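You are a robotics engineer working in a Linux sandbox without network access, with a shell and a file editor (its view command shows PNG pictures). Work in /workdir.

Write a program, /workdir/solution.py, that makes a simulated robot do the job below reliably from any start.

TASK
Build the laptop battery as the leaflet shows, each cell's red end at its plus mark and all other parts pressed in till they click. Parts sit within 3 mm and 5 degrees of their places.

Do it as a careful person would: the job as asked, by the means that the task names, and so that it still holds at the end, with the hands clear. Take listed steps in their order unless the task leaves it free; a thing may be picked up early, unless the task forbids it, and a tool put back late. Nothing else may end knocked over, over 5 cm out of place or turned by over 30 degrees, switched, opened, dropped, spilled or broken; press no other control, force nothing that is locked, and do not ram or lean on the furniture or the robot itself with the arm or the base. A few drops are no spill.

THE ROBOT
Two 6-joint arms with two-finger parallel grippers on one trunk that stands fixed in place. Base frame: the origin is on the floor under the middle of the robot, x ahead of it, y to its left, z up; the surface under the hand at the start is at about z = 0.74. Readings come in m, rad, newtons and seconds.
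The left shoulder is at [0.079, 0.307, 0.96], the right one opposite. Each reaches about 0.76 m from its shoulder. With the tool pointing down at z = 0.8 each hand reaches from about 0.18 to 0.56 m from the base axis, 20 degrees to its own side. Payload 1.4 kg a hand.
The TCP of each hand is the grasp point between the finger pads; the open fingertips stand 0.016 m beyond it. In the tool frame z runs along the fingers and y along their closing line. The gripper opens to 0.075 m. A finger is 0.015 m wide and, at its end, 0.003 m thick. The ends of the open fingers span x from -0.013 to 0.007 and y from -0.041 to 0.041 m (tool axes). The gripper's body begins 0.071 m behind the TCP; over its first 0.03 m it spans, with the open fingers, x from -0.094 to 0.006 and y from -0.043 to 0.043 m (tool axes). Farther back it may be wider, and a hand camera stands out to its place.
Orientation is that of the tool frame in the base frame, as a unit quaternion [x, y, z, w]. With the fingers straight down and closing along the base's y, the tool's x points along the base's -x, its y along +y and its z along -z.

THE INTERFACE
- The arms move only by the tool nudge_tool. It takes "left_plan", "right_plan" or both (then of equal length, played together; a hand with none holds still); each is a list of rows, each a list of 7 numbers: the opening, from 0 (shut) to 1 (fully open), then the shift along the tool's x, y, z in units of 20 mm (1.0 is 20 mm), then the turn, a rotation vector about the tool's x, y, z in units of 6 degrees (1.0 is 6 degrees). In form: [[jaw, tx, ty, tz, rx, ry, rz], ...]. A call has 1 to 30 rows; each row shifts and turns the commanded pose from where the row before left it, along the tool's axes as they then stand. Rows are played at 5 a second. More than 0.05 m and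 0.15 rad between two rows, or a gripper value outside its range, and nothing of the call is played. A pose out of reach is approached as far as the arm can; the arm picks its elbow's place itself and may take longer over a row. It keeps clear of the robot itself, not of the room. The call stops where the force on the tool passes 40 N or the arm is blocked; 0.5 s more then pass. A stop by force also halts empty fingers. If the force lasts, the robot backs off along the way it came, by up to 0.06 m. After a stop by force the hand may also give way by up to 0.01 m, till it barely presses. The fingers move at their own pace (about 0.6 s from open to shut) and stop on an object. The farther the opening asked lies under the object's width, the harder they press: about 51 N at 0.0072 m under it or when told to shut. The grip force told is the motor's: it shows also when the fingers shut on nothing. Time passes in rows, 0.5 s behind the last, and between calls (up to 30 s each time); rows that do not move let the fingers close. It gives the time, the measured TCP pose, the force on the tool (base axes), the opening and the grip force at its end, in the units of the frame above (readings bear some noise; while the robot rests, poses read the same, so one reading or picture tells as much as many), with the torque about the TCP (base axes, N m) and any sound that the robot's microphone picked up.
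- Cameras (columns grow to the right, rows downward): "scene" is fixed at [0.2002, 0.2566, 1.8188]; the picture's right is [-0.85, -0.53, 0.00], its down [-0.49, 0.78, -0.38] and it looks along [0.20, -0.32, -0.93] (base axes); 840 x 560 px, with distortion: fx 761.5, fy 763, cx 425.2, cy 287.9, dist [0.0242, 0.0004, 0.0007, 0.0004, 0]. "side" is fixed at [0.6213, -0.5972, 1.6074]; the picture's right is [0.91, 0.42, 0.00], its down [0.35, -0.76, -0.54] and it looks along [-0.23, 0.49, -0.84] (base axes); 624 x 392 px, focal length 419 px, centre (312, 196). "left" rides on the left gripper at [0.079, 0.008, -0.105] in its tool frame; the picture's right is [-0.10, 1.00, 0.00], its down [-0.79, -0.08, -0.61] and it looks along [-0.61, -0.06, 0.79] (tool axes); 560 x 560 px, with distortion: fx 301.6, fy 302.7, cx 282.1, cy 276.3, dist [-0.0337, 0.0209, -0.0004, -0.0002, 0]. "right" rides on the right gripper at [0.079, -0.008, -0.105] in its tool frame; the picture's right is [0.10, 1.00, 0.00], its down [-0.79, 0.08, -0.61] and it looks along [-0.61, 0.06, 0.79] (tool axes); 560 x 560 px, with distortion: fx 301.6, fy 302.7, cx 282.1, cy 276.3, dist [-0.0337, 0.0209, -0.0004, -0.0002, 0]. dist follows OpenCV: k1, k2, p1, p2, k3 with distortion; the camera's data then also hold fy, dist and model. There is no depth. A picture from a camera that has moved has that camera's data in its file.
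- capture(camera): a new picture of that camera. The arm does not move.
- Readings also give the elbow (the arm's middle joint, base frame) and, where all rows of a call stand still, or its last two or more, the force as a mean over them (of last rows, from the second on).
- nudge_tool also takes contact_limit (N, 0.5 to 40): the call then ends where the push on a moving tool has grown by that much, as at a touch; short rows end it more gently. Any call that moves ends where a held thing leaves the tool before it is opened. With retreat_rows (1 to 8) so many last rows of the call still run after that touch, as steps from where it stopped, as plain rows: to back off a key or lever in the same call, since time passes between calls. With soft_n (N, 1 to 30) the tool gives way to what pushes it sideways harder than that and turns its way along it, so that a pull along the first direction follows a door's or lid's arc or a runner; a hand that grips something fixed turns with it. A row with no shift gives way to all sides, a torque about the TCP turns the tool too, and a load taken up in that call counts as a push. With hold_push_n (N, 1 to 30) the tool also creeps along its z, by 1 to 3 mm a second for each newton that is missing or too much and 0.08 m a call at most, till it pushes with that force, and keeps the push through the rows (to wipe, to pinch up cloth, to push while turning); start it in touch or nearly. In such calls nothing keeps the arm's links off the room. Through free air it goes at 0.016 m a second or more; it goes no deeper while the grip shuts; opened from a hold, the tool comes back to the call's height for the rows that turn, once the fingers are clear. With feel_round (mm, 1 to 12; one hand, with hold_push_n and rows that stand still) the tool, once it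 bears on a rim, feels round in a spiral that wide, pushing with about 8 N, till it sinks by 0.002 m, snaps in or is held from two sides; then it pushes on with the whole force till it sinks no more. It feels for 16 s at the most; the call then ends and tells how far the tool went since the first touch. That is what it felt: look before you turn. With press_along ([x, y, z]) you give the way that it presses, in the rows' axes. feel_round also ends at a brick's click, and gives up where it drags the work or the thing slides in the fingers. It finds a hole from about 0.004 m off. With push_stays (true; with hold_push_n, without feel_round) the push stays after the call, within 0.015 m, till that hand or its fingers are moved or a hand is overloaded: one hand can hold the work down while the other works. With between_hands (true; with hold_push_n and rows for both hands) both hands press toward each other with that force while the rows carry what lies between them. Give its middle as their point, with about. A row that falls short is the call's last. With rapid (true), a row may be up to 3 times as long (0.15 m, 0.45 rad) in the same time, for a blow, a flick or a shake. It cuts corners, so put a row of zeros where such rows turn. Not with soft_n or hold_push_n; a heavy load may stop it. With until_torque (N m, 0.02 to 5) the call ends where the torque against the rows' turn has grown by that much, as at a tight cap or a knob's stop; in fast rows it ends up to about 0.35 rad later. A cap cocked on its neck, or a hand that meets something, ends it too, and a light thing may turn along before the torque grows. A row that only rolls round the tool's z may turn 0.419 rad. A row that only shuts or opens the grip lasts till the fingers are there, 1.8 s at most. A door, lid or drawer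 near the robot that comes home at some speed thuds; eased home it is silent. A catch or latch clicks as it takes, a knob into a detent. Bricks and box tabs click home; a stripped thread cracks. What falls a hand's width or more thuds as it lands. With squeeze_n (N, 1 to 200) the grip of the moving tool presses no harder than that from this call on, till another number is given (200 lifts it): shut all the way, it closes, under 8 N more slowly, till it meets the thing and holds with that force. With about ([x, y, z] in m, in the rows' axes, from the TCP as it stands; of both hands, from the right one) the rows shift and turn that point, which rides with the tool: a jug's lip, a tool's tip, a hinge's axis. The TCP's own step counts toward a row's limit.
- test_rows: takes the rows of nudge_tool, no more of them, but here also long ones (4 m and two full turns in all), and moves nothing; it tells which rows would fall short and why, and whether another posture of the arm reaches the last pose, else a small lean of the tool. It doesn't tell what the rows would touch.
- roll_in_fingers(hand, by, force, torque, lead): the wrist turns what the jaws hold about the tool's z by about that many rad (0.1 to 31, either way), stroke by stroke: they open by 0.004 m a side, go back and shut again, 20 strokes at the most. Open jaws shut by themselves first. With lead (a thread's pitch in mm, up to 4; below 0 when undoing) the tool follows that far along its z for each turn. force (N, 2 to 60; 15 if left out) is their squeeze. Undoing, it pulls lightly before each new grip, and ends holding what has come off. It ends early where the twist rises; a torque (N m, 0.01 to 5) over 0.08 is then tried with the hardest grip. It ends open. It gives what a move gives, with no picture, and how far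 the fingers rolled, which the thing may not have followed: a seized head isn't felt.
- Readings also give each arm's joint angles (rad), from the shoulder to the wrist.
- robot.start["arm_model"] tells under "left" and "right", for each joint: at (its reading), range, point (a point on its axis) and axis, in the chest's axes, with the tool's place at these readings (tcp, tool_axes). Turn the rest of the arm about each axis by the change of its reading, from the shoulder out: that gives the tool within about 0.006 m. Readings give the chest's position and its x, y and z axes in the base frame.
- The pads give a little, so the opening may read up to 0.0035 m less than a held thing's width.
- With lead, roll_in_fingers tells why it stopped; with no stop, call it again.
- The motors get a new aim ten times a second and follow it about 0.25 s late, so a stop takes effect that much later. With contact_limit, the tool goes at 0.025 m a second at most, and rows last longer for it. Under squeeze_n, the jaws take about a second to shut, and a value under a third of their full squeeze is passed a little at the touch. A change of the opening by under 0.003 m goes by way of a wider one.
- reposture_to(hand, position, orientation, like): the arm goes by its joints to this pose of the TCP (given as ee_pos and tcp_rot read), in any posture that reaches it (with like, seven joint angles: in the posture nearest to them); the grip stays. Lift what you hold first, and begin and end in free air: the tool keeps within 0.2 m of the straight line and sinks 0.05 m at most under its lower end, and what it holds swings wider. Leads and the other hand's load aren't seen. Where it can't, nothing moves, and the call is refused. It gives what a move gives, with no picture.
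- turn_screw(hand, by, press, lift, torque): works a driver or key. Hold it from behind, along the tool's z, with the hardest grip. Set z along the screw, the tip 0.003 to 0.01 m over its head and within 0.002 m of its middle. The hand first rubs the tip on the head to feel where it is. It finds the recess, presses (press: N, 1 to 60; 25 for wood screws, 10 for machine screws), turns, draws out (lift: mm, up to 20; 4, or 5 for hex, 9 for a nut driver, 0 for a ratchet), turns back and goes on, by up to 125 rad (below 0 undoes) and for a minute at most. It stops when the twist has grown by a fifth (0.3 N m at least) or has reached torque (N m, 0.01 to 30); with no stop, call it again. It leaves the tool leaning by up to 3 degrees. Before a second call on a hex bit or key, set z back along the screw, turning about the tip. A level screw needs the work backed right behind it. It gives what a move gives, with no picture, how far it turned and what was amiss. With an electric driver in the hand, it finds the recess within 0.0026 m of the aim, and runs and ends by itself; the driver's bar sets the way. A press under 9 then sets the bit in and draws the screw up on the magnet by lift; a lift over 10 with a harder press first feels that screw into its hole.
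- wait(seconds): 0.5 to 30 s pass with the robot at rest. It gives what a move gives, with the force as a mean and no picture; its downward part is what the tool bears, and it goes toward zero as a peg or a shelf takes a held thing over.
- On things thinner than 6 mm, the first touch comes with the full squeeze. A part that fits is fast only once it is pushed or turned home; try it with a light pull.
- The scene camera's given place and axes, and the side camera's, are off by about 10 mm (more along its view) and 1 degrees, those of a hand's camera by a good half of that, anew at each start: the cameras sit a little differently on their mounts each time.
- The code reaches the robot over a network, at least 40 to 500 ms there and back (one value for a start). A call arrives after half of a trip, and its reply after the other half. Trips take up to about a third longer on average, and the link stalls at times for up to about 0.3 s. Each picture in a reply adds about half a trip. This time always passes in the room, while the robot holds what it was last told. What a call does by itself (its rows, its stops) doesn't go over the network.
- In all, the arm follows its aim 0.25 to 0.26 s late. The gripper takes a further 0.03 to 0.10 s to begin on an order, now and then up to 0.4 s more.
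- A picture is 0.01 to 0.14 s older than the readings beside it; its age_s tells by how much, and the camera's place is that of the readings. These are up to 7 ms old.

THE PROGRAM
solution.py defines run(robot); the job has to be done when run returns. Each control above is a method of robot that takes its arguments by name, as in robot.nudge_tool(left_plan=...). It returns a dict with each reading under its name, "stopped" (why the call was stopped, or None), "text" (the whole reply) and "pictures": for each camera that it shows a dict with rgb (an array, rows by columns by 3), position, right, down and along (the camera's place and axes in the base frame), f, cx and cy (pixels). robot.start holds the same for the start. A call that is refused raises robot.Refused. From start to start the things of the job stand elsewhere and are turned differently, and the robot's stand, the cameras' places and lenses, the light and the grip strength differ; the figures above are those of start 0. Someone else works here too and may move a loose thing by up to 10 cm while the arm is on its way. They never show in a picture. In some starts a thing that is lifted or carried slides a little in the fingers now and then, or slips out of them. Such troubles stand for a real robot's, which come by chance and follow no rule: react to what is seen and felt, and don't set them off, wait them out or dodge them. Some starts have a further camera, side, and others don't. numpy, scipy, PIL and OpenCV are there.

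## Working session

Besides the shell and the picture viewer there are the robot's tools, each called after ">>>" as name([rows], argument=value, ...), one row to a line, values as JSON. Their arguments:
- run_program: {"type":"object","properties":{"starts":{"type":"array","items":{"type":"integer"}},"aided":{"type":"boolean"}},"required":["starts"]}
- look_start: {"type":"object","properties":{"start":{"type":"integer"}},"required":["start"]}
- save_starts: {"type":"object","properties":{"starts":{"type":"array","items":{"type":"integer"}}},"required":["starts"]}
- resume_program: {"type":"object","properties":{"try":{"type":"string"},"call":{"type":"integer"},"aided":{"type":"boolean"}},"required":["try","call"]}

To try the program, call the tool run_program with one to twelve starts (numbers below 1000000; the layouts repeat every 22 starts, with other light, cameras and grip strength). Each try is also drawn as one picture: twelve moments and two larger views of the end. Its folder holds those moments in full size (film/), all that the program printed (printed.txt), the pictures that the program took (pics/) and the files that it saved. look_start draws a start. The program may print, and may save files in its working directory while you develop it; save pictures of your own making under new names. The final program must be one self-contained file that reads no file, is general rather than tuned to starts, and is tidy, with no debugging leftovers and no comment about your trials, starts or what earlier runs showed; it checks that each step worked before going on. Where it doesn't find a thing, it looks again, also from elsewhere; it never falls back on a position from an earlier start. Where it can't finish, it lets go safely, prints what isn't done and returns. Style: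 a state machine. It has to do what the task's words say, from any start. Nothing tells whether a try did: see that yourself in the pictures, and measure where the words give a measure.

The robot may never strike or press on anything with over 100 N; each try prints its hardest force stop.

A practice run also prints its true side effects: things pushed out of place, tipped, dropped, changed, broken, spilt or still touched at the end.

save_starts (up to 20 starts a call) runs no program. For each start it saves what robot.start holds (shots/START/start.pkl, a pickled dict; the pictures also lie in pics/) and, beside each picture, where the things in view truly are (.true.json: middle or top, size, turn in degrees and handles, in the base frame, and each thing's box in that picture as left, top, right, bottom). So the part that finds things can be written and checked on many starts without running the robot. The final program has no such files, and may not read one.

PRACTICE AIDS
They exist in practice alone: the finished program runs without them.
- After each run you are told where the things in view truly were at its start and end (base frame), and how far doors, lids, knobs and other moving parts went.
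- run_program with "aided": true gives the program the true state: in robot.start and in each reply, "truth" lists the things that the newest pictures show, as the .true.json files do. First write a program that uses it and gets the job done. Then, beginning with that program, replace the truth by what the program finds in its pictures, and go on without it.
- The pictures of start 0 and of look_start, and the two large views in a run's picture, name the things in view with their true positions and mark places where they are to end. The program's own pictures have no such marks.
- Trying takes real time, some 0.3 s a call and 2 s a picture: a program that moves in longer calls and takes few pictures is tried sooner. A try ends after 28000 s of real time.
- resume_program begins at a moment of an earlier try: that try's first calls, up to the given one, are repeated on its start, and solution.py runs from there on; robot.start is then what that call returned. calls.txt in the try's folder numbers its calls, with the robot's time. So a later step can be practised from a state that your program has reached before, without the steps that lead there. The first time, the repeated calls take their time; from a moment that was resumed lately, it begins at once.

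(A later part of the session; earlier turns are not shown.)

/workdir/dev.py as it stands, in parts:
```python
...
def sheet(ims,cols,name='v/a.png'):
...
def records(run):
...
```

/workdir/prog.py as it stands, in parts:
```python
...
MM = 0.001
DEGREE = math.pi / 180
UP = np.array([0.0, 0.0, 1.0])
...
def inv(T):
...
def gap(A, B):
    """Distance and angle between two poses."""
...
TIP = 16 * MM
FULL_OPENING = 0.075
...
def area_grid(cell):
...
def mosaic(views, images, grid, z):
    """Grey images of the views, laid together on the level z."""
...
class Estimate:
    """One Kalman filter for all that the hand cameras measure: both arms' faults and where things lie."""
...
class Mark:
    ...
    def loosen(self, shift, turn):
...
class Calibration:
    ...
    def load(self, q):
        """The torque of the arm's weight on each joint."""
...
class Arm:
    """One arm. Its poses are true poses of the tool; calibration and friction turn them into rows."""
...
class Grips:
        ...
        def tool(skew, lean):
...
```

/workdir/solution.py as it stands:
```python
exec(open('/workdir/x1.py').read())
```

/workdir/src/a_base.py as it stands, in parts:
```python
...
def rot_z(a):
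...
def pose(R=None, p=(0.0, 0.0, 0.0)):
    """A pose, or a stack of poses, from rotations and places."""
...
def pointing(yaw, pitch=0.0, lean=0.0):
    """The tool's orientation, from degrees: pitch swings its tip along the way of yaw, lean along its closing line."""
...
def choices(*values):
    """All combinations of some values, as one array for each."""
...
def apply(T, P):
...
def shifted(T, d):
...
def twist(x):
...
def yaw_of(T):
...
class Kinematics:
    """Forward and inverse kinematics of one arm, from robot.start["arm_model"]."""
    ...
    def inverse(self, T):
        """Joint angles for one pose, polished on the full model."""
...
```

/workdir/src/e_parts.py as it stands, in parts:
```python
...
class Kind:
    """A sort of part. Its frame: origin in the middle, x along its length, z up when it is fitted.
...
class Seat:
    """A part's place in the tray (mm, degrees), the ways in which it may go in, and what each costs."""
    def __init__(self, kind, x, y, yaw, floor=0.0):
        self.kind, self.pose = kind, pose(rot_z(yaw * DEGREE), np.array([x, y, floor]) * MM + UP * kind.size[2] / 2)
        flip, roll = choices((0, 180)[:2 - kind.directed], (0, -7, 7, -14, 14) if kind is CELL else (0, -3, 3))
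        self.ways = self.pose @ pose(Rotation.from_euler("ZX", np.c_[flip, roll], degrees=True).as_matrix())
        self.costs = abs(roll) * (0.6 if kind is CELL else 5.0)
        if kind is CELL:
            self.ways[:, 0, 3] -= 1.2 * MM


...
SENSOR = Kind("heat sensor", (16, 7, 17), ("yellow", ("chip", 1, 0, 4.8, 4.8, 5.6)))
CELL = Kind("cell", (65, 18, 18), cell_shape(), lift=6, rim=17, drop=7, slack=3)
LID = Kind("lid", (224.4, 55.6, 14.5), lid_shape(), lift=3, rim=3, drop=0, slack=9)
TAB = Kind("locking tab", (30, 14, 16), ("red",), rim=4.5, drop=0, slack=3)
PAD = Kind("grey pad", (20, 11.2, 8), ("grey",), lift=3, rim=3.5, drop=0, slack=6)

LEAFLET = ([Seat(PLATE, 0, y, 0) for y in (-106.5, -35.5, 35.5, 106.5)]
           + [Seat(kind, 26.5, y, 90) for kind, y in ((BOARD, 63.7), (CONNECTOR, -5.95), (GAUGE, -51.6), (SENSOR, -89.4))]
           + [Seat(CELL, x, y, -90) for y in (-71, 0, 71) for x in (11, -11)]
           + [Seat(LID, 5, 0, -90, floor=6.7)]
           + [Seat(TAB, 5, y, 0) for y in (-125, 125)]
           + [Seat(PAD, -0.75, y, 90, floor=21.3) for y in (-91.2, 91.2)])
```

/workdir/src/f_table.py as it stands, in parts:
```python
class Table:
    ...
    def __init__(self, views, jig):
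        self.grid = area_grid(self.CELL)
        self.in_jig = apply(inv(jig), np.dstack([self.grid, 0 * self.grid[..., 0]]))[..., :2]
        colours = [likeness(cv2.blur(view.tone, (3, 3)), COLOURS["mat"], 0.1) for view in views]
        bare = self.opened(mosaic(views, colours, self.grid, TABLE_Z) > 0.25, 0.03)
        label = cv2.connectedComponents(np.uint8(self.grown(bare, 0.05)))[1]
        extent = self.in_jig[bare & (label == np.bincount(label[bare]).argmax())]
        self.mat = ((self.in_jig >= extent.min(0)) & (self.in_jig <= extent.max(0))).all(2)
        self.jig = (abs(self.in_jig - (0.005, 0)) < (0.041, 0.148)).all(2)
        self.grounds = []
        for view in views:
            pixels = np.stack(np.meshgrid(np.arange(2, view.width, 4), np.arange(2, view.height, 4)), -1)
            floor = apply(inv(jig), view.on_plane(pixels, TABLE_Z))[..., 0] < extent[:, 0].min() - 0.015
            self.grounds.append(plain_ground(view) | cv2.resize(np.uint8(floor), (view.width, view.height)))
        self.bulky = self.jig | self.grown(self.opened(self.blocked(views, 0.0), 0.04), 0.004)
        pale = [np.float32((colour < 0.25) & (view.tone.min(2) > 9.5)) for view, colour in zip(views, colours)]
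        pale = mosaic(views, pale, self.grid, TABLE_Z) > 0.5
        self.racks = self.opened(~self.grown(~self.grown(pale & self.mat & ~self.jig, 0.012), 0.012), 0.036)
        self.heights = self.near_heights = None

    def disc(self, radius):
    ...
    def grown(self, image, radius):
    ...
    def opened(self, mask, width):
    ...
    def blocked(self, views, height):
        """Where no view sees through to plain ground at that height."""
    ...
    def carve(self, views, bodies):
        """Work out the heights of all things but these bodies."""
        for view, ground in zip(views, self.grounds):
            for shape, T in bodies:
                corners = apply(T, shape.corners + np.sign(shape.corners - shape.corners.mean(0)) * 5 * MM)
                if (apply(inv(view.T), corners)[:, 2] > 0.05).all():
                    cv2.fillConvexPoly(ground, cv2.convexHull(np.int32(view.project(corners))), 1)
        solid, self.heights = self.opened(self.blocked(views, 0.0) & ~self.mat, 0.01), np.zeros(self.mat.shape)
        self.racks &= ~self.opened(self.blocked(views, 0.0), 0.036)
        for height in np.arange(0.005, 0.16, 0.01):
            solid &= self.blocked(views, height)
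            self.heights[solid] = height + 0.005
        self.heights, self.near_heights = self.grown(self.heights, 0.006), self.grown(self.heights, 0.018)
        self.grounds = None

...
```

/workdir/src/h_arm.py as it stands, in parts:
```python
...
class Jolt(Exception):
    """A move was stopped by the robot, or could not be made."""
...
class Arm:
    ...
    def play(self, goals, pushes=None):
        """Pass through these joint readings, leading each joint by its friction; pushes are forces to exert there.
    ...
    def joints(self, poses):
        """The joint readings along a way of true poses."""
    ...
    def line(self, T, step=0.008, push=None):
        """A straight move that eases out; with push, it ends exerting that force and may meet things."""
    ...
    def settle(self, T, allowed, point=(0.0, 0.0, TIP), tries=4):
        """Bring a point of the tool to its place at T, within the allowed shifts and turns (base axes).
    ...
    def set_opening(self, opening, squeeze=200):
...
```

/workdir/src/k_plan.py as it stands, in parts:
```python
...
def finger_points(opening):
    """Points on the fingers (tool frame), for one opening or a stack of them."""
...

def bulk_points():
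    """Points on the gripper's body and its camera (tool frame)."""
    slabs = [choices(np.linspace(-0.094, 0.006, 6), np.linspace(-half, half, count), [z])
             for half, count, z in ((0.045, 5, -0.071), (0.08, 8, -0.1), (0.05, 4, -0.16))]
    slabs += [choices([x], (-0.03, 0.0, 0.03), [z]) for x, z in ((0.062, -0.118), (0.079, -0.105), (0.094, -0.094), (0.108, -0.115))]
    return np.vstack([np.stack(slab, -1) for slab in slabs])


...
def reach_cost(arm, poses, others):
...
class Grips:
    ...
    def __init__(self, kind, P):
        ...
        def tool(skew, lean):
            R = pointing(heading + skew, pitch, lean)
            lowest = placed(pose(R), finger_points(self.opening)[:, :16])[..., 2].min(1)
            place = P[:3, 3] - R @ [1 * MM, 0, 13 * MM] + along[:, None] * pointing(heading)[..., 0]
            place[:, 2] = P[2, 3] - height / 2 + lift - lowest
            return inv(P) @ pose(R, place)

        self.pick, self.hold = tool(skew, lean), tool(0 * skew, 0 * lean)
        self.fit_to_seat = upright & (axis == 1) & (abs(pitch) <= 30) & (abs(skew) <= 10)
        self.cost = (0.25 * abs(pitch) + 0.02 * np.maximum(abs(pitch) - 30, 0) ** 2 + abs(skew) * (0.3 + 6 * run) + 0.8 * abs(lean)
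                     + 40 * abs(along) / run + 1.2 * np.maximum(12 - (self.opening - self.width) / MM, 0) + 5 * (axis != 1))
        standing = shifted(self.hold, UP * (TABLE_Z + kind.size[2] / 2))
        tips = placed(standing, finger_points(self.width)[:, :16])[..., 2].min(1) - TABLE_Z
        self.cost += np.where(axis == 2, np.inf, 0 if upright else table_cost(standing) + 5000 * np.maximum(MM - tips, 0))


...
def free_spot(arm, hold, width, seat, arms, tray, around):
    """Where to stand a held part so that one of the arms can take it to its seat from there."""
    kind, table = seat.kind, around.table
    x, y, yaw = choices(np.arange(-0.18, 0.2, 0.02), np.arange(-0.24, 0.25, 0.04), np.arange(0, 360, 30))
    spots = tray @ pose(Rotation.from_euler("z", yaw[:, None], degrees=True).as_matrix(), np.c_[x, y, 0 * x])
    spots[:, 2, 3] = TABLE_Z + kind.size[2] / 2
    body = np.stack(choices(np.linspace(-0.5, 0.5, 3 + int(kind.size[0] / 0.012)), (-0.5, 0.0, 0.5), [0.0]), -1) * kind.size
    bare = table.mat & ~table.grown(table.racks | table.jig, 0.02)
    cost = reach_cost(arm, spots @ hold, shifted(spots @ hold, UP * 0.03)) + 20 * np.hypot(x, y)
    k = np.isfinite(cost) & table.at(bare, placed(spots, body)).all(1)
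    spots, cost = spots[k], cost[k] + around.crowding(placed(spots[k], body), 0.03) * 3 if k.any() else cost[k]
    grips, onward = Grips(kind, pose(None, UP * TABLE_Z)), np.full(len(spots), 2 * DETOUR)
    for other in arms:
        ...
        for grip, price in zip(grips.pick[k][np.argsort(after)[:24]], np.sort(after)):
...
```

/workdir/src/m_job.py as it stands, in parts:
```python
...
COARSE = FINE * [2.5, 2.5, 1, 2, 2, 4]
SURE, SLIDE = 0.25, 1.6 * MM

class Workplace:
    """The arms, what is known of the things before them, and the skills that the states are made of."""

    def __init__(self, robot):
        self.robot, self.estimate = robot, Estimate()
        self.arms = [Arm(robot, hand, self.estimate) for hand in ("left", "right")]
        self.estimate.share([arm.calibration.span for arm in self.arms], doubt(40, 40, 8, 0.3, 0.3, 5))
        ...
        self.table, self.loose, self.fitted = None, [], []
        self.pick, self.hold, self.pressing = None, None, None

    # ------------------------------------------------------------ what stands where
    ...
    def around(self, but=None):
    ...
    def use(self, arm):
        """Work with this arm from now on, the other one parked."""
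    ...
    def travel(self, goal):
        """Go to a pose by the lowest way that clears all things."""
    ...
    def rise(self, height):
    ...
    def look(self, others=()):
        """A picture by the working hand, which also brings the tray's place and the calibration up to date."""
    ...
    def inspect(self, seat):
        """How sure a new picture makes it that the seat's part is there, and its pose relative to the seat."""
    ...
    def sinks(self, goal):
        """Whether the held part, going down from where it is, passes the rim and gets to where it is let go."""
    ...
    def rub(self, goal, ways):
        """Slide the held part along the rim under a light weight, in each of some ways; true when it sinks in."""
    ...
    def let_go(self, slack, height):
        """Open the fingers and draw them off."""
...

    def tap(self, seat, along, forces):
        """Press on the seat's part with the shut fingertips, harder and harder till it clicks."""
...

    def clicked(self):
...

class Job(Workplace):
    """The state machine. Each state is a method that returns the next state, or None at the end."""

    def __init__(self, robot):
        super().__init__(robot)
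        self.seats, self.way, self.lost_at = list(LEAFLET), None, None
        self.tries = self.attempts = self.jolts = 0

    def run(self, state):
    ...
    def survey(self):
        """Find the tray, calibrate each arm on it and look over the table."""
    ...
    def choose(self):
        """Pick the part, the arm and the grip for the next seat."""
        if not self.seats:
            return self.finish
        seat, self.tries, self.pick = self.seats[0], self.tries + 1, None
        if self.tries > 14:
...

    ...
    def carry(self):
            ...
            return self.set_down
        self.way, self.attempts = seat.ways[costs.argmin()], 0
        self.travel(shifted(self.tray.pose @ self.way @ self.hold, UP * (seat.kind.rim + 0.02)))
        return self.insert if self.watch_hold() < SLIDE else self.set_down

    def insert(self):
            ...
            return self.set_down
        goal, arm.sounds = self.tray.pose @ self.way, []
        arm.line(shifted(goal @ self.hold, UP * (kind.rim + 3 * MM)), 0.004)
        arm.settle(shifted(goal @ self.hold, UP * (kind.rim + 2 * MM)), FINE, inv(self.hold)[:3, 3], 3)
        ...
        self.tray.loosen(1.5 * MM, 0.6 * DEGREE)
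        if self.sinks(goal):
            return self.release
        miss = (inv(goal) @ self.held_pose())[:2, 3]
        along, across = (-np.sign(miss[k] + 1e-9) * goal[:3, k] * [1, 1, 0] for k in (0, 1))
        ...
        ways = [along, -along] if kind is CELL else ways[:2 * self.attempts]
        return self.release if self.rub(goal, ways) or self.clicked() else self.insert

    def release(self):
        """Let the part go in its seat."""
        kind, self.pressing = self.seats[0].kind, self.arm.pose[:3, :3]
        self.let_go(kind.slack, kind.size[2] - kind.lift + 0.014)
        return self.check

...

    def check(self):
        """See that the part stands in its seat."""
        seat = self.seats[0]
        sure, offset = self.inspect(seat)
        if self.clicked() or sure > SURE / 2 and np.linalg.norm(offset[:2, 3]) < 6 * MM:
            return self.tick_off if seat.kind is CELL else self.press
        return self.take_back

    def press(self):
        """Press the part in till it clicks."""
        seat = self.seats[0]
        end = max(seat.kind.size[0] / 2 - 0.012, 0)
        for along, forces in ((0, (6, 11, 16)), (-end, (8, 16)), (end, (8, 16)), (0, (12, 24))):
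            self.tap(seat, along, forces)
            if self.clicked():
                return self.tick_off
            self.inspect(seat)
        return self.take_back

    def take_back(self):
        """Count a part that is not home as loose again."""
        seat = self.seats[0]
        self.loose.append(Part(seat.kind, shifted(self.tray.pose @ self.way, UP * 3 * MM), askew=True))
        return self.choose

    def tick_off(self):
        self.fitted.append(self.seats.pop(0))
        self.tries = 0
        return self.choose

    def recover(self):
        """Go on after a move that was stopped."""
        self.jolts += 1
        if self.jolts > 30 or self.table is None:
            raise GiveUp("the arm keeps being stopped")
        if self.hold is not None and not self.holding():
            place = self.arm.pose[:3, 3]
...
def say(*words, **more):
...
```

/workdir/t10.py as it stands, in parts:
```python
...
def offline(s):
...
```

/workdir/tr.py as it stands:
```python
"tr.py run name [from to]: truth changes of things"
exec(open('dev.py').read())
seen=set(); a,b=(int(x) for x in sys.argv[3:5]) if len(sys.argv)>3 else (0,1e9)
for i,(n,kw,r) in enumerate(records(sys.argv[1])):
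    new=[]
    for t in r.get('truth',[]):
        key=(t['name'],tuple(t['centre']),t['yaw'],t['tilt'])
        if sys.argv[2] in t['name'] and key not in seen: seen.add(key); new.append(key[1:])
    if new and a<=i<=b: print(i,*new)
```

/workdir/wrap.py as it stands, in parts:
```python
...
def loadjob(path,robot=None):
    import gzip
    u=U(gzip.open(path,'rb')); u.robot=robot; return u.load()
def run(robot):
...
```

```bash
cd /workdir; python3 - <<'E'
p='/workdir/src/m_job.py'; s=open(p).read()
def rep(a,b):
    global s
    assert s.count(a)==1,(a,s.count(a)); s=s.replace(a,b)
def between(a,b,new):
    global s
    i=s.index(a); j=s.index(b,i); s=s[:i]+new+s[j:]
rep('''        self.robot, self.estimate = robot, Estimate()
        self.arms = [Arm(robot, hand, self.estimate) for hand in ("left", "right")]''','''        self.robot, self.estimate, self.ear = robot, Estimate(), Ear()
        self.arms = [Arm(robot, hand, self.estimate, self.ear) for hand in ("left", "right")]''')
rep('''        self.pick, self.hold, self.pressing = None, None, None
''','''        self.pick, self.hold = None, None
''')
between('    def tap(self','class Job','''    def stand_over(self, seat, alongs, height, opening, turns=(0, 180)):
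        """Bring the handier arm over a seat; gives the pose at which the fingertips are that high over its middle."""
        along, turn, pitch = choices(alongs, turns, np.arange(-36, 37, 6))
        frame = self.tray.pose @ seat.pose
        R = pointing(yaw_of(frame) / DEGREE + turn, pitch)
        poses = pose(R, apply(frame, np.c_[along, 0 * along, height + 0 * along])) @ pose(None, -fingertip(R))
        cost = 0.25 * abs(pitch) + 100 * abs(along) + self.around().cost(shifted(poses, UP * 3 * MM), finger_points(opening), 1.5 * MM)
        change = 14 * np.minimum(np.linalg.norm(R - self.arm.pose[:3, :3], axis=(1, 2)), 1)
        costs = np.array([cost + reach_cost(arm, poses, shifted(poses, UP * 0.04)) + (change if arm is self.arm else 20) for arm in self.arms])
        if not np.isfinite(costs.min()):
            raise Jolt("out of reach")
        hand, best = np.unravel_index(costs.argmin(), costs.shape)
        in_tray = inv(self.tray.pose) @ poses[best]
        self.use(self.arms[hand])
        self.arm.jaw = opening / FULL_OPENING
        over = pose(poses[best, :3, :3], (*poses[best, :2, 3], max(poses[best, 2, 3], frame[2, 3]) + 0.028))
        if gap(self.arm.pose, over)[0] > 0.025 or gap(self.arm.pose, over)[1] > 0.15:
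            self.travel(over)
            self.look([] if seat in self.fitted else [(seat.kind.shape, frame)])
        return self.tray.pose @ in_tray

    def tap(self, seat, along, forces):
        """Press on the seat's part with the shut fingertips, harder and harder; true if it clicks."""
        fast = self.ear.fast
        T = self.stand_over(seat, [along], seat.kind.size[2] / 2, 0.0, range(0, 360, 30 if seat.kind is LID else 180))
        arm, tip = self.arm, fingertip(T)
        arm.line(shifted(T, UP * (min(seat.kind.rim, 8 * MM) + 4 * MM)))
        if arm.opening > 2 * MM:
            arm.set_opening(0)
        arm.line(shifted(T, UP * 5 * MM), 0.004, push=(0, 0, 0))
        if np.linalg.norm((apply(arm.pose, tip) - apply(T, tip))[:2]) > 1.5 * MM:
            arm.settle(shifted(T, UP * 6 * MM), COARSE * [1, 1, 2, 1, 1, 1], tip, 2)
        arm.line(T, 0.003, push=-UP)
        for force in forces:
            arm.play(arm.joints([T]) * 2, [-UP * force] * 2)
            say("  tap", force, (apply(arm.pose, tip) - apply(T, tip)) * 1e3)
            if self.ear.fast > fast:
                break
        arm.play(arm.joints([T]) * 2, [-UP * force / 2, 0 * UP])
        self.tray.loosen(0.7 * MM, 0.3 * DEGREE)
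        self.rise(0.02)
        say("  tapped")
        return self.ear.fast > fast

    def square(self, seat):
        """Pinch the lid and the tray under it together: their sides come flush, and the lid drops over the parts."""
        T = self.stand_over(seat, (0, -0.025, 0.025, -0.05, 0.05), 3.5 * MM - seat.pose[2, 3], 0.072)
        self.arm.line(T, 0.006)
        self.arm.settle(T, COARSE, tries=2)
        self.arm.set_opening(0, 6)
        say("  pinched", self.arm.opening)
        self.arm.set_opening(0.072)
        self.tray.loosen(1.5 * MM, 0.6 * DEGREE)
        self.rise(0.04)

    def unclicked(self):
        """How many of the fitted parts have popped loose, going by the sounds."""
        return sum(seat.kind is not CELL for seat in self.fitted) - self.ear.fast

    def press_again(self, last, spare=0):
        """Press on the fitted parts, those nearest to a seat first, till as many have clicked as should, and some to spare."""
        kinds = [seat.kind for seat in self.fitted]
        open_to_view = self.fitted[kinds.index(LID) if LID in kinds else 0:]
        near = sorted((seat for seat in open_to_view if seat.kind is not CELL), key=last.distance)
        for seats, forces in ((near[:4], (6, 11)), (near, (9, 16))):
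            for seat in seats:
                if self.unclicked() + spare > 0:
                    say("  again", seat.kind.name, seat.pose[1, 3] * 1e3)
                    self.tap(seat, 0, forces)


''')
rep('''        self.seats, self.way, self.lost_at = list(LEAFLET), None, None
        self.tries = self.attempts = self.jolts = 0
''','''        self.seats, self.way, self.lost_at = list(LEAFLET), None, None
        self.tries = self.attempts = self.jolts = self.pops = 0
''')
rep('''        if not self.seats:
            return self.finish
        seat, self.tries''','''        if self.unclicked() > 0 and not any(part.askew for part in self.loose):
            return self.mend
        if not self.seats:
            return self.finish
        seat, self.tries''')
rep('''        self.way, self.attempts = seat.ways[costs.argmin()], 0
''','''        self.way, self.attempts, self.pops = seat.ways[costs.argmin()], 0, self.ear.pops
''')
rep('''        goal, arm.sounds = self.tray.pose @ self.way, []
''','''        goal = self.tray.pose @ self.way
''')
rep('''        if self.sinks(goal):
            return self.release
        miss''','''        if kind.drop > kind.rim or self.sinks(goal):
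            return self.release
        miss''')
rep('''self.rub(goal, ways) or self.clicked() else''','''self.rub(goal, ways) or self.unclicked() < 0 else''')
rep('''        kind, self.pressing = self.seats[0].kind, self.arm.pose[:3, :3]
        self.let_go(kind.slack, kind.size[2] - kind.lift + 0.014)
''','''        kind = self.seats[0].kind
        self.let_go(kind.slack, max(kind.size[2] - kind.lift + 0.014, 0.02))
''')
between('    def check(self','    def take_back','''    def check(self):
        """See that the part stands in its seat."""
        seat = self.seats[0]
        sure, offset = self.inspect(seat)
        if seat.kind is LID:
            for _ in range(2):
                self.square(seat)
                sure, offset = self.inspect(seat)
                if proud(seat.kind, offset) < 4 * MM:
                    break
            return self.press if proud(seat.kind, offset) < 4 * MM and self.unclicked() <= 0 else self.take_back
        if self.unclicked() < 0 or sure > SURE / 2 and np.linalg.norm(offset[:2, 3]) < 6 * MM:
            return self.tick_off if seat.kind is CELL else self.press
        return self.take_back

    def press(self):
        """Press the part in till it clicks."""
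        seat = self.seats[0]
        end = min(max(seat.kind.size[0] / 2 - 0.012, 0), 0.06)
        for along, forces in ((0, (6, 11, 16)), (-end, (8, 16)), (end, (8, 16)), (0, (12, 24))):
            if self.tap(seat, along, forces) or self.unclicked() < 0:
                return self.tick_off
            self.inspect(seat)
        if self.ear.pops > self.pops and seat.kind is not LID:
            self.press_again(seat, 1)
        return self.tick_off if self.unclicked() < 0 else self.take_back

    def mend(self):
        """Press in again what has popped loose."""
        self.press_again(self.fitted[-1])
        if self.unclicked() > 0:
            print("A part was heard to pop loose, but none clicked when pressed again.")
            self.ear.snaps += self.unclicked()
        return self.choose

''')
rep('''class Workplace:''','''def proud(kind, offset):
    """How far the highest end of a part stands over its seat, from its pose relative to the seat."""
    return offset[2, 3] + abs(offset[2, :2]) @ kind.size[:2] / 2


class Workplace:''')
open(p,'w').write(s)

p='/workdir/src/k_plan.py'; s=open(p).read()
rep('''def bulk_points():''','''def fingertip(R):
    """The lowest point of the shut fingertips (tool frame), for one orientation or a stack of them."""
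    x = 1.5 * MM - 5.4 * MM * np.clip(R[..., 2, 0] / 0.2, -1, 1)
    return np.stack([x, 0 * x, 0 * x + TIP], -1)


def bulk_points():''')
rep('''(abs(pitch) <= 30) & (abs(skew) <= 10)''','''(abs(pitch) <= 30) & (abs(skew) <= 10) & (abs(along) < 0.06)''')
rep('''    bare = table.mat & ~table.grown(table.racks | table.jig, 0.02)
''','''    bare = table.mat & ~table.grown(table.racks | table.jig, 0.02) & ~table.grown(table.clutter, 0.012)
''')
open(p,'w').write(s)
p='/workdir/src/f_table.py'; s=open(p).read()
rep('''        self.heights = self.near_heights = None
''','''        self.clutter = self.heights = self.near_heights = None
''')
rep('''        solid, self.heights = self.opened(self.blocked(views, 0.0) & ~self.mat, 0.01), np.zeros(self.mat.shape)
        self.racks &= ~self.opened(self.blocked(views, 0.0), 0.036)
''','''        self.clutter, self.heights = self.blocked(views, 0.0), np.zeros(self.mat.shape)
        solid = self.opened(self.clutter & ~self.mat, 0.01)
        self.racks &= ~self.opened(self.clutter, 0.036)
''')
open(p,'w').write(s)
p='/workdir/src/e_parts.py'; s=open(p).read()
rep('''        if kind is CELL:
            self.ways[:, 0, 3] -= 1.2 * MM
''','''        if kind is LID:
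            self.ways[:, 0, 3] += 1.2 * MM

    def distance(self, other):
        """The gap between two seats' parts."""
        reach = sum(abs(seat.pose[:2, :3]) @ seat.kind.size / 2 for seat in (self, other))
        return (abs(self.pose - other.pose)[:2, 3] - reach).max()
''')
rep('lift=6, rim=17, drop=7, slack=3)','lift=6, rim=17, drop=19, slack=6)')
rep('lift=3, rim=3, drop=0, slack=9)','lift=3, rim=9, drop=11, slack=12)')
rep('''TAB = Kind("locking tab", (30, 14, 16), ("red",), rim=4.5, drop=0, slack=3)''','''TAB = Kind("locking tab", (14, 30, 16), ("red",), rim=4.5, drop=0, slack=6)''')
rep('''Seat(TAB, 5, y, 0)''','''Seat(TAB, 5, y, 90)''')
rep('lift=3, rim=3.5, drop=0, slack=6)','lift=4, rim=3.5, drop=0, slack=6)')
open(p,'w').write(s)
E
cat t10.py; sed -n 90,140p dev.py
```

```text
exec(open('dev.py').read())
import os
class Fake:
    def __init__(s,n): s.start=pickle.load(open('shots/%d/start.pkl'%n,'rb'))
def offline(s):
    job=Job(Fake(s)); d=survey(s); job.jig.put(d['jig'],0,0); job.tray.put(d['jig'],0,0); views=d['views']
    f='/tmp/off%d.pkl'%s
    if os.path.exists(f):
        job.table,loose=pickle.load(open(f,'rb')); job.loose=[Part(ALLK[k],T) for k,T in loose]; return job
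    job.table=Table(views,job.jig.pose); kinds=[x.kind for x in job.seats]
    for k in dict.fromkeys(kinds): job.spot_parts(k,views,kinds.count(k))
    job.table.carve(views,[(p.kind.shape,p.pose) for p in job.loose])
    pickle.dump((job.table,[(ALLK.index(p.kind),p.pose) for p in job.loose]),open(f,'wb')); return job
if __name__=='__main__':
  for s in map(int,sys.argv[1:]):
    job=offline(s); print('start',s,job.jig.pose[:2,3],np.degrees(yaw_of(job.jig.pose)))
    while job.seats:
        t0=time.time(); st=job.choose(); p=job.pick
        if p is None: print('  none',job.seats[0].kind.name); job.tick_off(); continue
        T=p.part.pose@p.grip
        print('  %-9s %5s cost %5.1f %s at %s tilt %2.0f toolyaw %4.0f open %.1f/%.1f along %3.0f  %.1fs'%(p.part.kind.name[-9:],p.arm.hand,p.cost,'direct' if p.direct else 'STAGED',p.part.pose[:2,3].round(3),np.degrees(np.arccos(-T[2,2])),np.degrees(np.arctan2(T[1,1],T[0,1]))-90,p.opening*1e3,p.width*1e3,apply(p.grip,[.001,0,.013])[0]*1e3,time.time()-t0))
        job.arm=p.arm; job.loose.remove(p.part)
        if p.direct: job.tick_off()
        else:
            t0=time.time(); spot=free_spot(p.arm,p.grip,p.width,job.seats[0],job.arms,job.tray.pose,job.around())
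            print('     spot',None if spot is None else (spot[:2,3].round(3),round(np.degrees(yaw_of(spot)))),'%.1fs'%(time.time()-t0))
            if spot is None or job.tries>3: job.tick_off()
            else: p.part.pose=spot; job.loose.append(p.part)
class Replay:
    "plays a recorded run back to the program"
    class Refused(Exception): pass
    def __init__(s,run): s.it=records(run); s.start=next(s.it)[2]; s.n=0
    def __getattr__(s,name):
        def call(**kw):
            n,k,r=next(s.it); s.n+=1; assert n==name,(s.n,n,name); return r
        return call
```

```bash
cd /workdir; python3 - <<'E'
s=open('wrap.py').read()
s=s.replace("u.robot=robot; return u.load()","""u.robot=robot; job=u.load()
    if not hasattr(job,'ear'):
        job.ear=Ear(); job.ear.snaps=sum(x.kind is not CELL for x in job.fitted); job.pops=0; job.table.clutter=job.table.mat&False
        for a in job.arms: a.ear=job.ear; a.kin.straight=a.kin.low[2]-0.12; a.kin.low[2]+=0.07
        for p in job.loose:
            if p.kind is TAB: p.pose=p.pose@pose(rot_z(np.pi/2))
    return job""")
open('wrap.py','w').write(s)
E
echo "exec(open('/workdir/wrap.py').read())" > solution.py; echo "dict(truth=1,views=1,time=900,resume=('024_start3',404))" > opts.txt; export OMP_NUM_THREADS=1; rm -f /tmp/off*.pkl; python3 t10.py 3 4 | grep -A3 "start\|lid\|tab\|pad" | grep "start\|lid\|tab\|pad\|spot"; ls runs/024_start3/j | grep 040
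```

```text
start 3 [0.3925 0.0465] -1.026847128155411
0404_choose.pkl
0406_grip.pklTraceback (most recent call last):
  File "/workdir/t10.py", line 22, in <module>
    job.arm=p.arm; job.loose.remove(p.part)
                   ~~~~~~~~~~~~~~~~^^^^^^^^
ValueError: list.remove(x): x not in list
```

```bash
cd /workdir; export OMP_NUM_THREADS=1; sed -i 's/        t0=time.time(); st=job.choose()/        job.ear.snaps=99; t0=time.time(); st=job.choose()/' t10.py; python3 t10.py 3 4 | grep -A1 "start\|lid\|tab\|pad" | grep "start\|lid\|tab\|pad\|spot"
```

```text
start 3 [0.3925 0.0465] -1.026847128155411
  lid        left cost   4.0 direct at [0.517 0.065] tilt  5 toolyaw  -87 open 67.6/55.6 along   0  0.4s
  cking tab  left cost  12.1 direct at [ 0.237 -0.05 ] tilt  6 toolyaw   -8 open 42.0/30.0 along   0  0.7s
  cking tab right cost  42.5 STAGED at [ 0.589 -0.236] tilt 30 toolyaw  -20 open 26.0/14.0 along  -0  0.2s
     spot (array([0.312, 0.048]), 89) 0.2s
  cking tab  left cost   0.8 direct at [0.312 0.048] tilt  0 toolyaw  -91 open 42.0/30.0 along  -0  0.3s
  grey pad   left cost   0.0 direct at [ 0.299 -0.005] tilt  0 toolyaw  -93 open 23.2/11.2 along  -0  0.3s
  grey pad  right cost  63.0 STAGED at [ 0.673 -0.169] tilt 48 toolyaw    0 open 36.0/11.2 along   0  0.1s
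     spot (array([0.312, 0.048]), 179) 0.2s
  grey pad   left cost   0.0 direct at [0.312 0.048] tilt  0 toolyaw   -1 open 23.2/11.2 along  -0  0.2s
start 4 [ 0.4607 -0.0495] 0.04742900917445667
  lid        left cost  44.4 direct at [ 0.605 -0.014] tilt 30 toolyaw -265 open 67.6/55.6 along -50  0.4s
  cking tab right cost   0.8 direct at [ 0.295 -0.046] tilt  0 toolyaw   88 open 42.0/30.0 along  -0  0.7s
  cking tab right cost  14.0 direct at [ 0.43 -0.29] tilt 24 toolyaw  -52 open 42.0/30.0 along  -0  0.2s
  grey pad  right cost   0.0 direct at [ 0.375 -0.133] tilt  0 toolyaw  -13 open 23.2/11.2 along   0  0.3s
  grey pad   left cost   9.9 direct at [0.537 0.045] tilt 18 toolyaw   10 open 23.2/11.2 along  -0  0.2s
```

>>> resume_program(try="024_start3", call=404, aided=true)

```text
start 3: the program ran to its end; ended at 1254 s after 400 calls; force stops 0; side effects: none; picture: runs/029_start3/film.png
truly, at the start (base frame, m): green cell middle [0.245, 0.287, 0.749], turned 41.0 degrees; green cell middle [0.32, 0.327, 0.751], turned 88.0 degrees; green cell middle [0.384, 0.275, 0.753], turned -90.0 degrees; green cell middle [0.426, 0.275, 0.753], turned -90.0 degrees; green cell middle [0.468, 0.275, 0.753], turned -90.0 degrees; green cell middle [0.579, 0.242, 0.749], turned 26.0 degrees; orange contact plate middle [0.461, 0.011, 0.749], turned 159.0 degrees; orange contact plate middle [0.345, 0.029, 0.749], turned 161.0 degrees; orange contact plate middle [0.614, 0.145, 0.749], turned 138.0 degrees; orange contact plate middle [0.426, -0.139, 0.749], turned -21.0 degrees; green protection board middle [0.367, -0.209, 0.748], turned 10.0 degrees; white connector block middle [0.31, -0.016, 0.749], turned 101.0 degrees; blue charge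 gauge middle [0.257, -0.23, 0.748], turned 24.0 degrees; yellow heat sensor middle [0.325, 0.168, 0.748], turned 85.0 degrees; black battery lid middle [0.53, 0.071, 0.749], turned -86.0 degrees; red locking tab middle [0.25, -0.05, 0.748], turned -7.0 degrees
truly, at the end (base frame, m): green cell middle [0.393, 0.05, 0.758], turned -90.0 degrees; green cell middle [0.416, 0.121, 0.758], turned -90.0 degrees; green cell middle [0.416, -0.022, 0.758], turned -90.0 degrees; green cell middle [0.416, 0.05, 0.758], turned -90.0 degrees; green cell middle [0.394, -0.021, 0.758], turned -90.0 degrees; green cell middle [0.393, 0.121, 0.758], turned -90.0 degrees; orange contact plate middle [0.405, 0.086, 0.758], turned -90.0 degrees; orange contact plate middle [0.404, -0.057, 0.758], turned -90.0 degrees; orange contact plate middle [0.405, 0.157, 0.758], turned -90.0 degrees; orange contact plate middle [0.405, 0.014, 0.758], turned -91.0 degrees; green protection board middle [0.431, 0.114, 0.757], turned 90.0 degrees; white connector block middle [0.431, 0.044, 0.758], turned 90.0 degrees; blue charge gauge middle [0.431, -0.002, 0.758], turned 90.0 degrees; yellow heat sensor middle [0.431, -0.04, 0.758], turned 90.0 degrees; black battery lid middle [0.264, 0.095, 0.753], turned -90.0 degrees; red locking tab middle [0.25, -0.05, 0.748], turned -7.0 degrees
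GIVEUP the lid would not go in
fitted 14 calls 804 real 450
```

```bash
cd /workdir; python3 lg.py 029 404 680 'look|found|hold|locate|gripped|opened|tapped' | grep -v "APPROACH\|CARRY\|TICK\|RELEASE\|GRIP" | cut -c1-420; python3 tr.py 029 lid 100 200 | paste -sd' ' | cut -c1-1200
```

```text
CHOOSE@404 #8 cell | pick left 0 direct [0.376 0.270 0.752] yaw -91 tilt 0 toolyaw -91 open 30.0 w 18.0 along 0
INSERT@418 | settled [0.4 0 17.8 0 0 0] F [0.2 0.8 -1]
CHECK@425 | inspect 0.505 [-0.3 0.1 -2.2 0 1.8 0]
CHOOSE@426 #9 cell
MEND@426 | again contact plate -106 | tap 6 [-1.9 0.9 -0.8] | tap 11 [-1.6 1 -0.8] | again contact plate -35.5 | tap 6 [0.1 0.7 -1] HEARD snap
CHOOSE@443 #9 cell | pick left 0 direct [0.460 0.269 0.752] yaw -91 tilt 0 toolyaw -91 open 30.0 w 18.0 along -0
INSERT@459 | settled [-0.2 -0.6 17.4 -0.1 0 -0.1] F [0.7 -1.4 -0.1]
CHECK@467 | inspect 0.501 [-1.2 0.7 -1.2 0 1.2 -0.5]
CHOOSE@468 #10 cell | pick left 0 direct [0.418 0.270 0.752] yaw -91 tilt 0 toolyaw -91 open 30.0 w 18.0 along 0
INSERT@483 | settled [-0.1 0.4 19.4 -0.1 0 -0.2] F [0.6 -0.4 0]
CHECK@488 | inspect 0.523 [-0.2 0.2 -2.4 0 0.4 -0.6]
CHOOSE@489 #11 cell | pick left 0 direct [0.237 0.284 0.749] yaw 41 tilt 0 toolyaw 41 open 30.0 w 18.0 along 0
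INSERT@500 | settled [0.3 -0.8 19.4 -0.1 0 0] F [-0.2 1.1 -0.7]
CHECK@508 | inspect 0.53 [0 -0.5 -2.8 0 0.2 0]
CHOOSE@509 #12 cell | pick left 4.94 direct [0.312 0.322 0.749] yaw 86 tilt 6 toolyaw -94 open 30.0 w 18.0 along -0
INSERT@521 | settled [-1.1 -0.4 17.2 -0.2 0.3 0.3] F [0 1 -1.3]
CHECK@529 | inspect 0.374 [-0.6 0.3 -0.5 0 -2.4 -0.4]
CHOOSE@530 #13 cell | pick left 16.5 direct [0.568 0.234 0.749] yaw 26 tilt 30 toolyaw 26 open 30.0 w 18.0 along 0
SET_DOWN@541 | lowered [0 -1.5 -1.3 -0.3 0 -0.1] F [-0.1 -0.1 3.2]
CHOOSE@549 #13 cell | pick left 2.56e-07 direct [0.311 0.089 0.749] yaw -91 tilt 0 toolyaw -91 open 30.0 w 18.0 along 0
INSERT@563 | settled [0.2 -0.2 19.9 -0.2 0 0] F [0.8 0.6 -0.3]
CHECK@568 | inspect 0.364 [-1.2 -0.2 -0.5 0 1.6 -0.9]
CHOOSE@569 #14 lid | pick left 3.3 direct [0.517 0.065 0.750] yaw -87 tilt 6 toolyaw -87 open 67.6 w 55.6 along -0
SET_DOWN@580 | lowered [0.2 -0.8 7.6 -0.2 -0.3 0.1] F [-1.5 1.2 13.7]
CHOOSE@588 #14 lid | pick left 0 direct [0.252 0.088 0.747] yaw -91 tilt 0 toolyaw -91 open 67.6 w 55.6 along 0
SET_DOWN@598 | lowered [-0.4 0.3 -0.2 0.1 0 0.1] F [1 0.3 5.2]
CHOOSE@606 #14 lid | pick left 0 direct [0.254 0.089 0.747] yaw -91 tilt 0 toolyaw -91 open 67.6 w 55.6 along 0
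SET_DOWN@616 | lowered [-0.4 -0.6 -0.4 0 0 -0.2] F [-1.5 0.6 3]
CHOOSE@624 #14 lid | pick left 0 direct [0.253 0.090 0.747] yaw -91 tilt 0 toolyaw -91 open 67.6 w 55.6 along 0
SET_DOWN@632 | lowered [-0.4 0 0.2 0.1 0 0.1] F [-1.2 2 3.6]
CHOOSE@640 #14 lid | pick left 0 direct [0.253 0.090 0.747] yaw -91 tilt 0 toolyaw -91 open 67.6 w 55.6 along 0
SET_DOWN@649 | lowered [-0.9 -0.3 -0.3 0.1 0.1 0.1] F [-0.5 1.1 4.9]
CHOOSE@657 #14 lid | pick left 0 direct [0.253 0.090 0.747] yaw -91 tilt 0 toolyaw -91 open 67.6 w 55.6 along 0
SET_DOWN@665 | lowered [-0.3 -0.1 -0.5 0.1 -0.1 0] F [0.2 0 4.7]
CHOOSE@673 #14 lid | pick left 0 direct [0.253 0.090 0.747] yaw -91 tilt 0 toolyaw -91 open 67.6 w 55.6 along 0
172 ((0.532, 0.071, 0.749), -86.0, 0) 173 ((0.535, 0.069, 0.794), -86.0, 2) 174 ((0.533, 0.07, 0.788), -86.0, 1) 175 ((0.532, 0.071, 0.782), -86.0, 1) 177 ((0.531, 0.072, 0.803), -86.0, 1) 178 ((0.263, 0.089, 0.8), -91.0, 0) 179 ((0.263, 0.09, 0.773), -91.0, 0) 181 ((0.264, 0.089, 0.757), -91.0, 0) 182 ((0.264, 0.088, 0.753), -91.0, 2) 183 ((0.265, 0.087, 0.753), -91.0, 8) 192 ((0.266, 0.088, 0.753), -91.0, 8) 193 ((0.265, 0.089, 0.781), -91.0, 8) 195 ((0.265, 0.09, 0.807), -91.0, 8) 196 ((0.267, 0.097, 0.808), -90.0, 7) 197 ((0.266, 0.099, 0.783), -90.0, 8) 199 ((0.267, 0.098, 0.76), -90.0, 8) 200 ((0.267, 0.098, 0.753), -90.0, 8)
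```

```bash
cd /workdir; python3 lg.py 029 569 590 'xx' | cut -c1-600; grep -n "HEARD" runs/029_start3/log.txt | cut -c1-150; python3 ov.py 029 572 574 580
```

```text
TICK_OFF@569
CHOOSE@569 #14 lid | pick left 3.3 direct [0.517 0.065 0.750] yaw -87 tilt 6 toolyaw -87 open 67.6 w 55.6 along -0
APPROACH@569 | look 0.53 0.986 [-0.003 0.113 0.103] pic571 ([0.53, 0.071, 0.749], -86.0, 0) | locate 0.435 [0.1 0.8 -1.3 -0.1 0.6 -0.2]
GRIP@571 | look 0.583 0.989 [-0.058 0.022 0.162] pic573 ([0.53, 0.071, 0.749], -86.0, 0) | locate 0.4 [1.1 -0.1 -1 -0.1 0.3 0] | gripped 0.0553 [1.8 -0.3 3.9 0.4 0.4 0.2] | astray 17.6 1.7 0.6 | look 0.539 0.988 [-0.089 -0.022 0.162] pic580 ([0.532, 0.071, 0.782], -86.0, 1) | hold 0.353 [-1.7 0.3 0 0.1 0 0.7] [27, 171]
SET_DOWN@580 | look 0.503 0.99 [-0.067 0.125 0.079] pic584 ([0.263, 0.09, 0.773], -91.0, 0) | hold 0.359 [0 0.1 0 0.1 0 0.1] [171, 171] | lowered [0.2 -0.8 7.6 -0.2 -0.3 0.1] F [-1.5 1.2 13.7] | opened
CHOOSE@588 #14 lid | pick left 0 direct [0.252 0.088 0.747] yaw -91 tilt 0 toolyaw -91 open 67.6 w 55.6 along 0
APPROACH@588 | look 0.5 0.984 [-0.049 0.111 0.061] pic591 ([0.265, 0.087, 0.753], -91.0, 8) | locate 0.32 [2.9 2 5.9 -7.2 0.5 -1.1]
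20:  opened HEARD pop
34:  tap 6 [0.068 0.660 -0.957] HEARD snapTraceback (most recent call last):
  File "/workdir/ov.py", line 4, in <module>
    f=glob.glob('/workdir/runs/%s*/o/%04d.jpg'%(run,int(n)))[0]; im=cv2.imread(f);
      ~~~~~~~~~~~~~~~~~~~~~~~~~~~~~~~~~~~~~~~~~~~~~~~~~~~~~~^^^
IndexError: list index out of range
```

View /workdir/v/a.png

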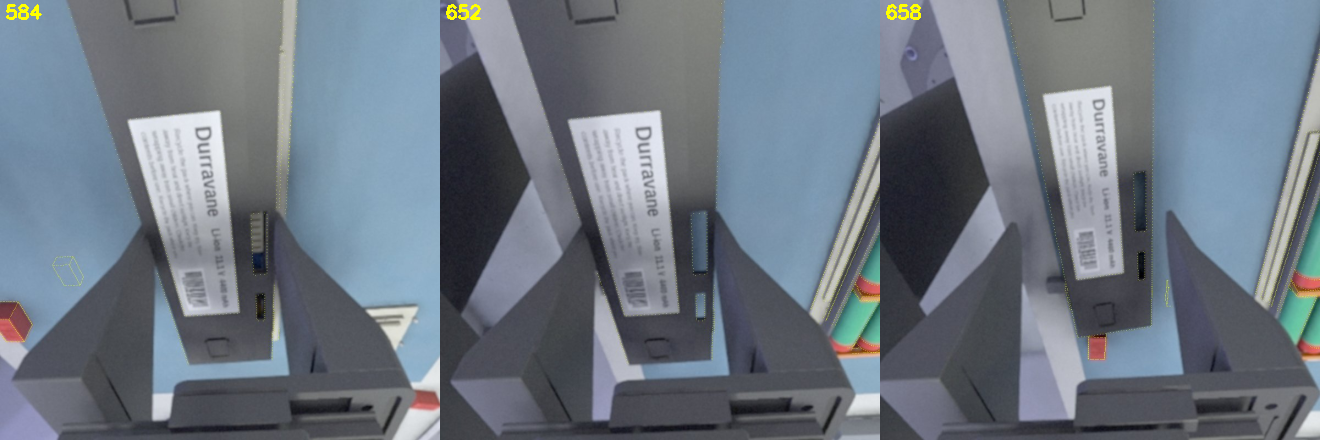

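```bash
cd /workdir; export OMP_NUM_THREADS=1; cat > t18.py <<'E'
"t18.py run from to [job pickle call]: command against reading"
exec(open('wrap.py').read())
run=sys.argv[1]; a,b=int(sys.argv[2]),int(sys.argv[3]); off=int(sys.argv[4]) if len(sys.argv)>4 else 0
for i,(n,kw,r) in enumerate(records(run)):
    i+=off
    if n=='start':
        if off: job=loadjob(glob.glob('runs/%s*/j/%04d_*'%(run,off))[0]); A={x.hand:[x.kin,x.command] for x in job.arms}
        else:
            A={}
            for h in ('left','right'):
                k=Kinematics(r["arm_model"][h], pose(np.array(r["chest axes"]).T, r["chest position"])); A[h]=[k,k.tool.copy()]
        t=r['clock']; continue
    if n=='reposture_to': h=kw['hand']; A[h][1]=pose(Rotation.from_quat(kw['orientation']).as_matrix(),kw['position']); rows=[]
    if n=='nudge_tool':
        h=[x for x in kw if x.endswith('_plan')][0][:-5]; rows=kw[h+'_plan']
        for row in rows: A[h][1]=A[h][1]@twist(np.r_[np.array(row[1:4])*0.02,np.array(row[4:])*6*DEGREE])
    if n!='capture' and a<=i<=b:
        k=A[h][0]; q=np.array(r[h+'_joint angles'])[Kinematics.JOINTS]; qc=k.inverse(A[h][1])
        print(i,n[:5],len(rows),'%.1fs'%(r['clock']-t-0.2*len(rows)),'cmd',(A[h][1][:3,3]*1e3).round(1),'read-cmd',((r[h+'_ee_pos']-A[h][1][:3,3])*1e3).round(1),'q',q[1:4].round(2),'cmd-q',((qc-q)*1e3).round(),'F',r[h+'_force'],r['stopped'] or '')
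    t=r.get('clock',t)
    if i>b: break
E
python3 t18.py 029 569 584 404
```

```text
570 nudge 17 1.9s cmd [529.7  72.6 809. ] read-cmd [-2.7 -0.6 -0.8] q [1.21 0.6  1.24] cmd-q [ -7. -16.  29. -28.  -9.   4.] F [-4.2, 2.7, -0.5] 
572 nudge 6 1.9s cmd [529.1  61.9 774.8] read-cmd [ 1.4  2.8 -1.7] q [1.27 0.62 1.15] cmd-q [  4. -35.  66. -44.  -4.  14.] F [1.7, -1.0, 0.2] 
574 nudge 2 1.6s cmd [533.6  57.3 792.3] read-cmd [ 0.3  4.4 -7.3] q [1.25 0.62 1.15] cmd-q [  5. -51.  72. -49.  -5.  13.] F [-1.6, 0.4, 0.2] 
575 nudge 7 0.7s cmd [527.7  58.5 756.6] read-cmd [5.6 1.7 7.6] q [1.27 0.65 1.09] cmd-q [  5. -14.  59. -39.  -5.  14.] F [0.5, 0.3, 0.5] 
576 nudge 2 0.8s cmd [527.7  58.5 756.6] read-cmd [5.1 1.9 5.9] q [1.27 0.67 1.08] cmd-q [  5.  -9.  40. -25.  -5.  14.] F [1.8, 0.1, 0.7] 
577 nudge 6 0.6s cmd [537.   62.  805.4] read-cmd [ 2.3 -1.8  4. ] q [1.23 0.55 1.2 ] cmd-q [ -1. -21.  60. -34.  -1.   4.] F [-3.7, 1.8, -0.3] 
578 repos 0 0.9s cmd [539.3  60.2 809.4] read-cmd [-1.   0.7 -5. ] q [1.25 0.54 1.21] cmd-q [ -0. -18.  16. -10.  -0.  -2.] F [3.1, -2.8, -0.8] 
579 nudge 4 0.6s cmd [537.7  64.6 801.8] read-cmd [-2.  -1.  -4.6] q [1.23 0.61 1.17] cmd-q [ -4. -17.  16. -12.  -2.   7.] F [1.2, -1.0, -0.1] 
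581 nudge 4 1.9s cmd [534.7  64.7 811.1] read-cmd [ 1.5 -1.7  6.4] q [1.23 0.52 1.25] cmd-q [-2.  8. 10. -5.  3.  0.] F [0.1, -0.2, -0.1] 
582 nudge 23 0.7s cmd [255.7  74.3 816.4] read-cmd [-0.1  0.7 -2.7] q [0.29 2.18 0.52] cmd-q [  4. -14.   5.  -4.   7.   7.] F [1.6, -0.3, -1.2] 
583 nudge 4 0.6s cmd [253.8  76.6 783.3] read-cmd [ 1.3 -1.6  2.4] q [0.37 2.21 0.42] cmd-q [ 3.  4.  7. -5.  5. -0.] F [1.0, -0.1, 0.7] 
```

```bash
cd /workdir; export OMP_NUM_THREADS=1; cat > t19.py <<'E'
"map of a survey"
exec(open('t10.py').read().split("if __name__")[0])
ims=[]
for s in map(int,sys.argv[1:]):
    job=offline(s); t=job.table; views=survey(s)['views']; g=area_grid(0.002)
    im=np.dstack([mosaic(views,[v.tone[...,c] for v in views],g,TABLE_Z+0.004) for c in range(3)]); im=np.clip(im**2*1.2,0,255).astype(np.uint8).copy()
    for m,c in ((t.clutter,(255,0,255)),(t.mat,(0,255,255)),(t.racks,(0,255,0))):
        cs,_=cv2.findContours(cv2.resize(np.uint8(m),(im.shape[1],im.shape[0]),interpolation=0),cv2.RETR_LIST,cv2.CHAIN_APPROX_SIMPLE); cv2.drawContours(im,cs,-1,c,1)
    for p in job.loose:
        c=(apply(p.pose,p.kind.shape.corners)[[0,2,6,4],:2]-g[0,0])/0.002; cv2.polylines(im,[np.int32(c[:,::-1])],True,(255,255,0),1)
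    ims.append(im[::-1,::-1])
sheet(ims,2)
E
python3 t19.py 3 4; grep found runs/024_start3/log.txt | cut -c1-220
```

```text
  found contact plate [(np.float64(0.8), [0.41, -0.142], 69), (np.float64(0.72), [0.332, 0.028], 70), (np.float64(0.68), [0.602, 0.137], 47), (np.float64(0.67), [0.447, 0.007], 68), (np.float64(0.04), [0.395, -0.42], 156
  found protection board [(np.float64(0.69), [0.35, -0.21], 9), (np.float64(0.07), [0.455, 0.266], 89)]
  found connector block [(np.float64(0.49), [0.298, -0.017], 99), (np.float64(0.08), [0.511, 0.256], 91)]
  found charge gauge [(np.float64(0.73), [0.241, -0.228], 24), (np.float64(0.14), [0.214, -0.058], 89)]
  found heat sensor [(np.float64(0.75), [0.315, 0.166], 83)]
  found cell [(np.float64(0.71), [0.568, 0.234], 26), (np.float64(0.67), [0.376, 0.27], -91), (np.float64(0.62), [0.46, 0.269], -91), (np.float64(0.62), [0.418, 0.27], -91), (np.float64(0.55), [0.237, 0.284], 41), (np.fl
  found lid [(np.float64(0.82), [0.517, 0.065], -87), (np.float64(0.01), [0.727, 0.036], 82)]
  found locking tab [(np.float64(0.9), [0.589, -0.236], 160), (np.float64(0.77), [0.237, -0.049], 81), (np.float64(0.1), [0.392, -0.413], 167)]
  found grey pad [(np.float64(0.7), [0.673, -0.169], 151), (np.float64(0.27), [0.299, -0.005], 87), (np.float64(0.25), [0.144, -0.221], 11)]
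```

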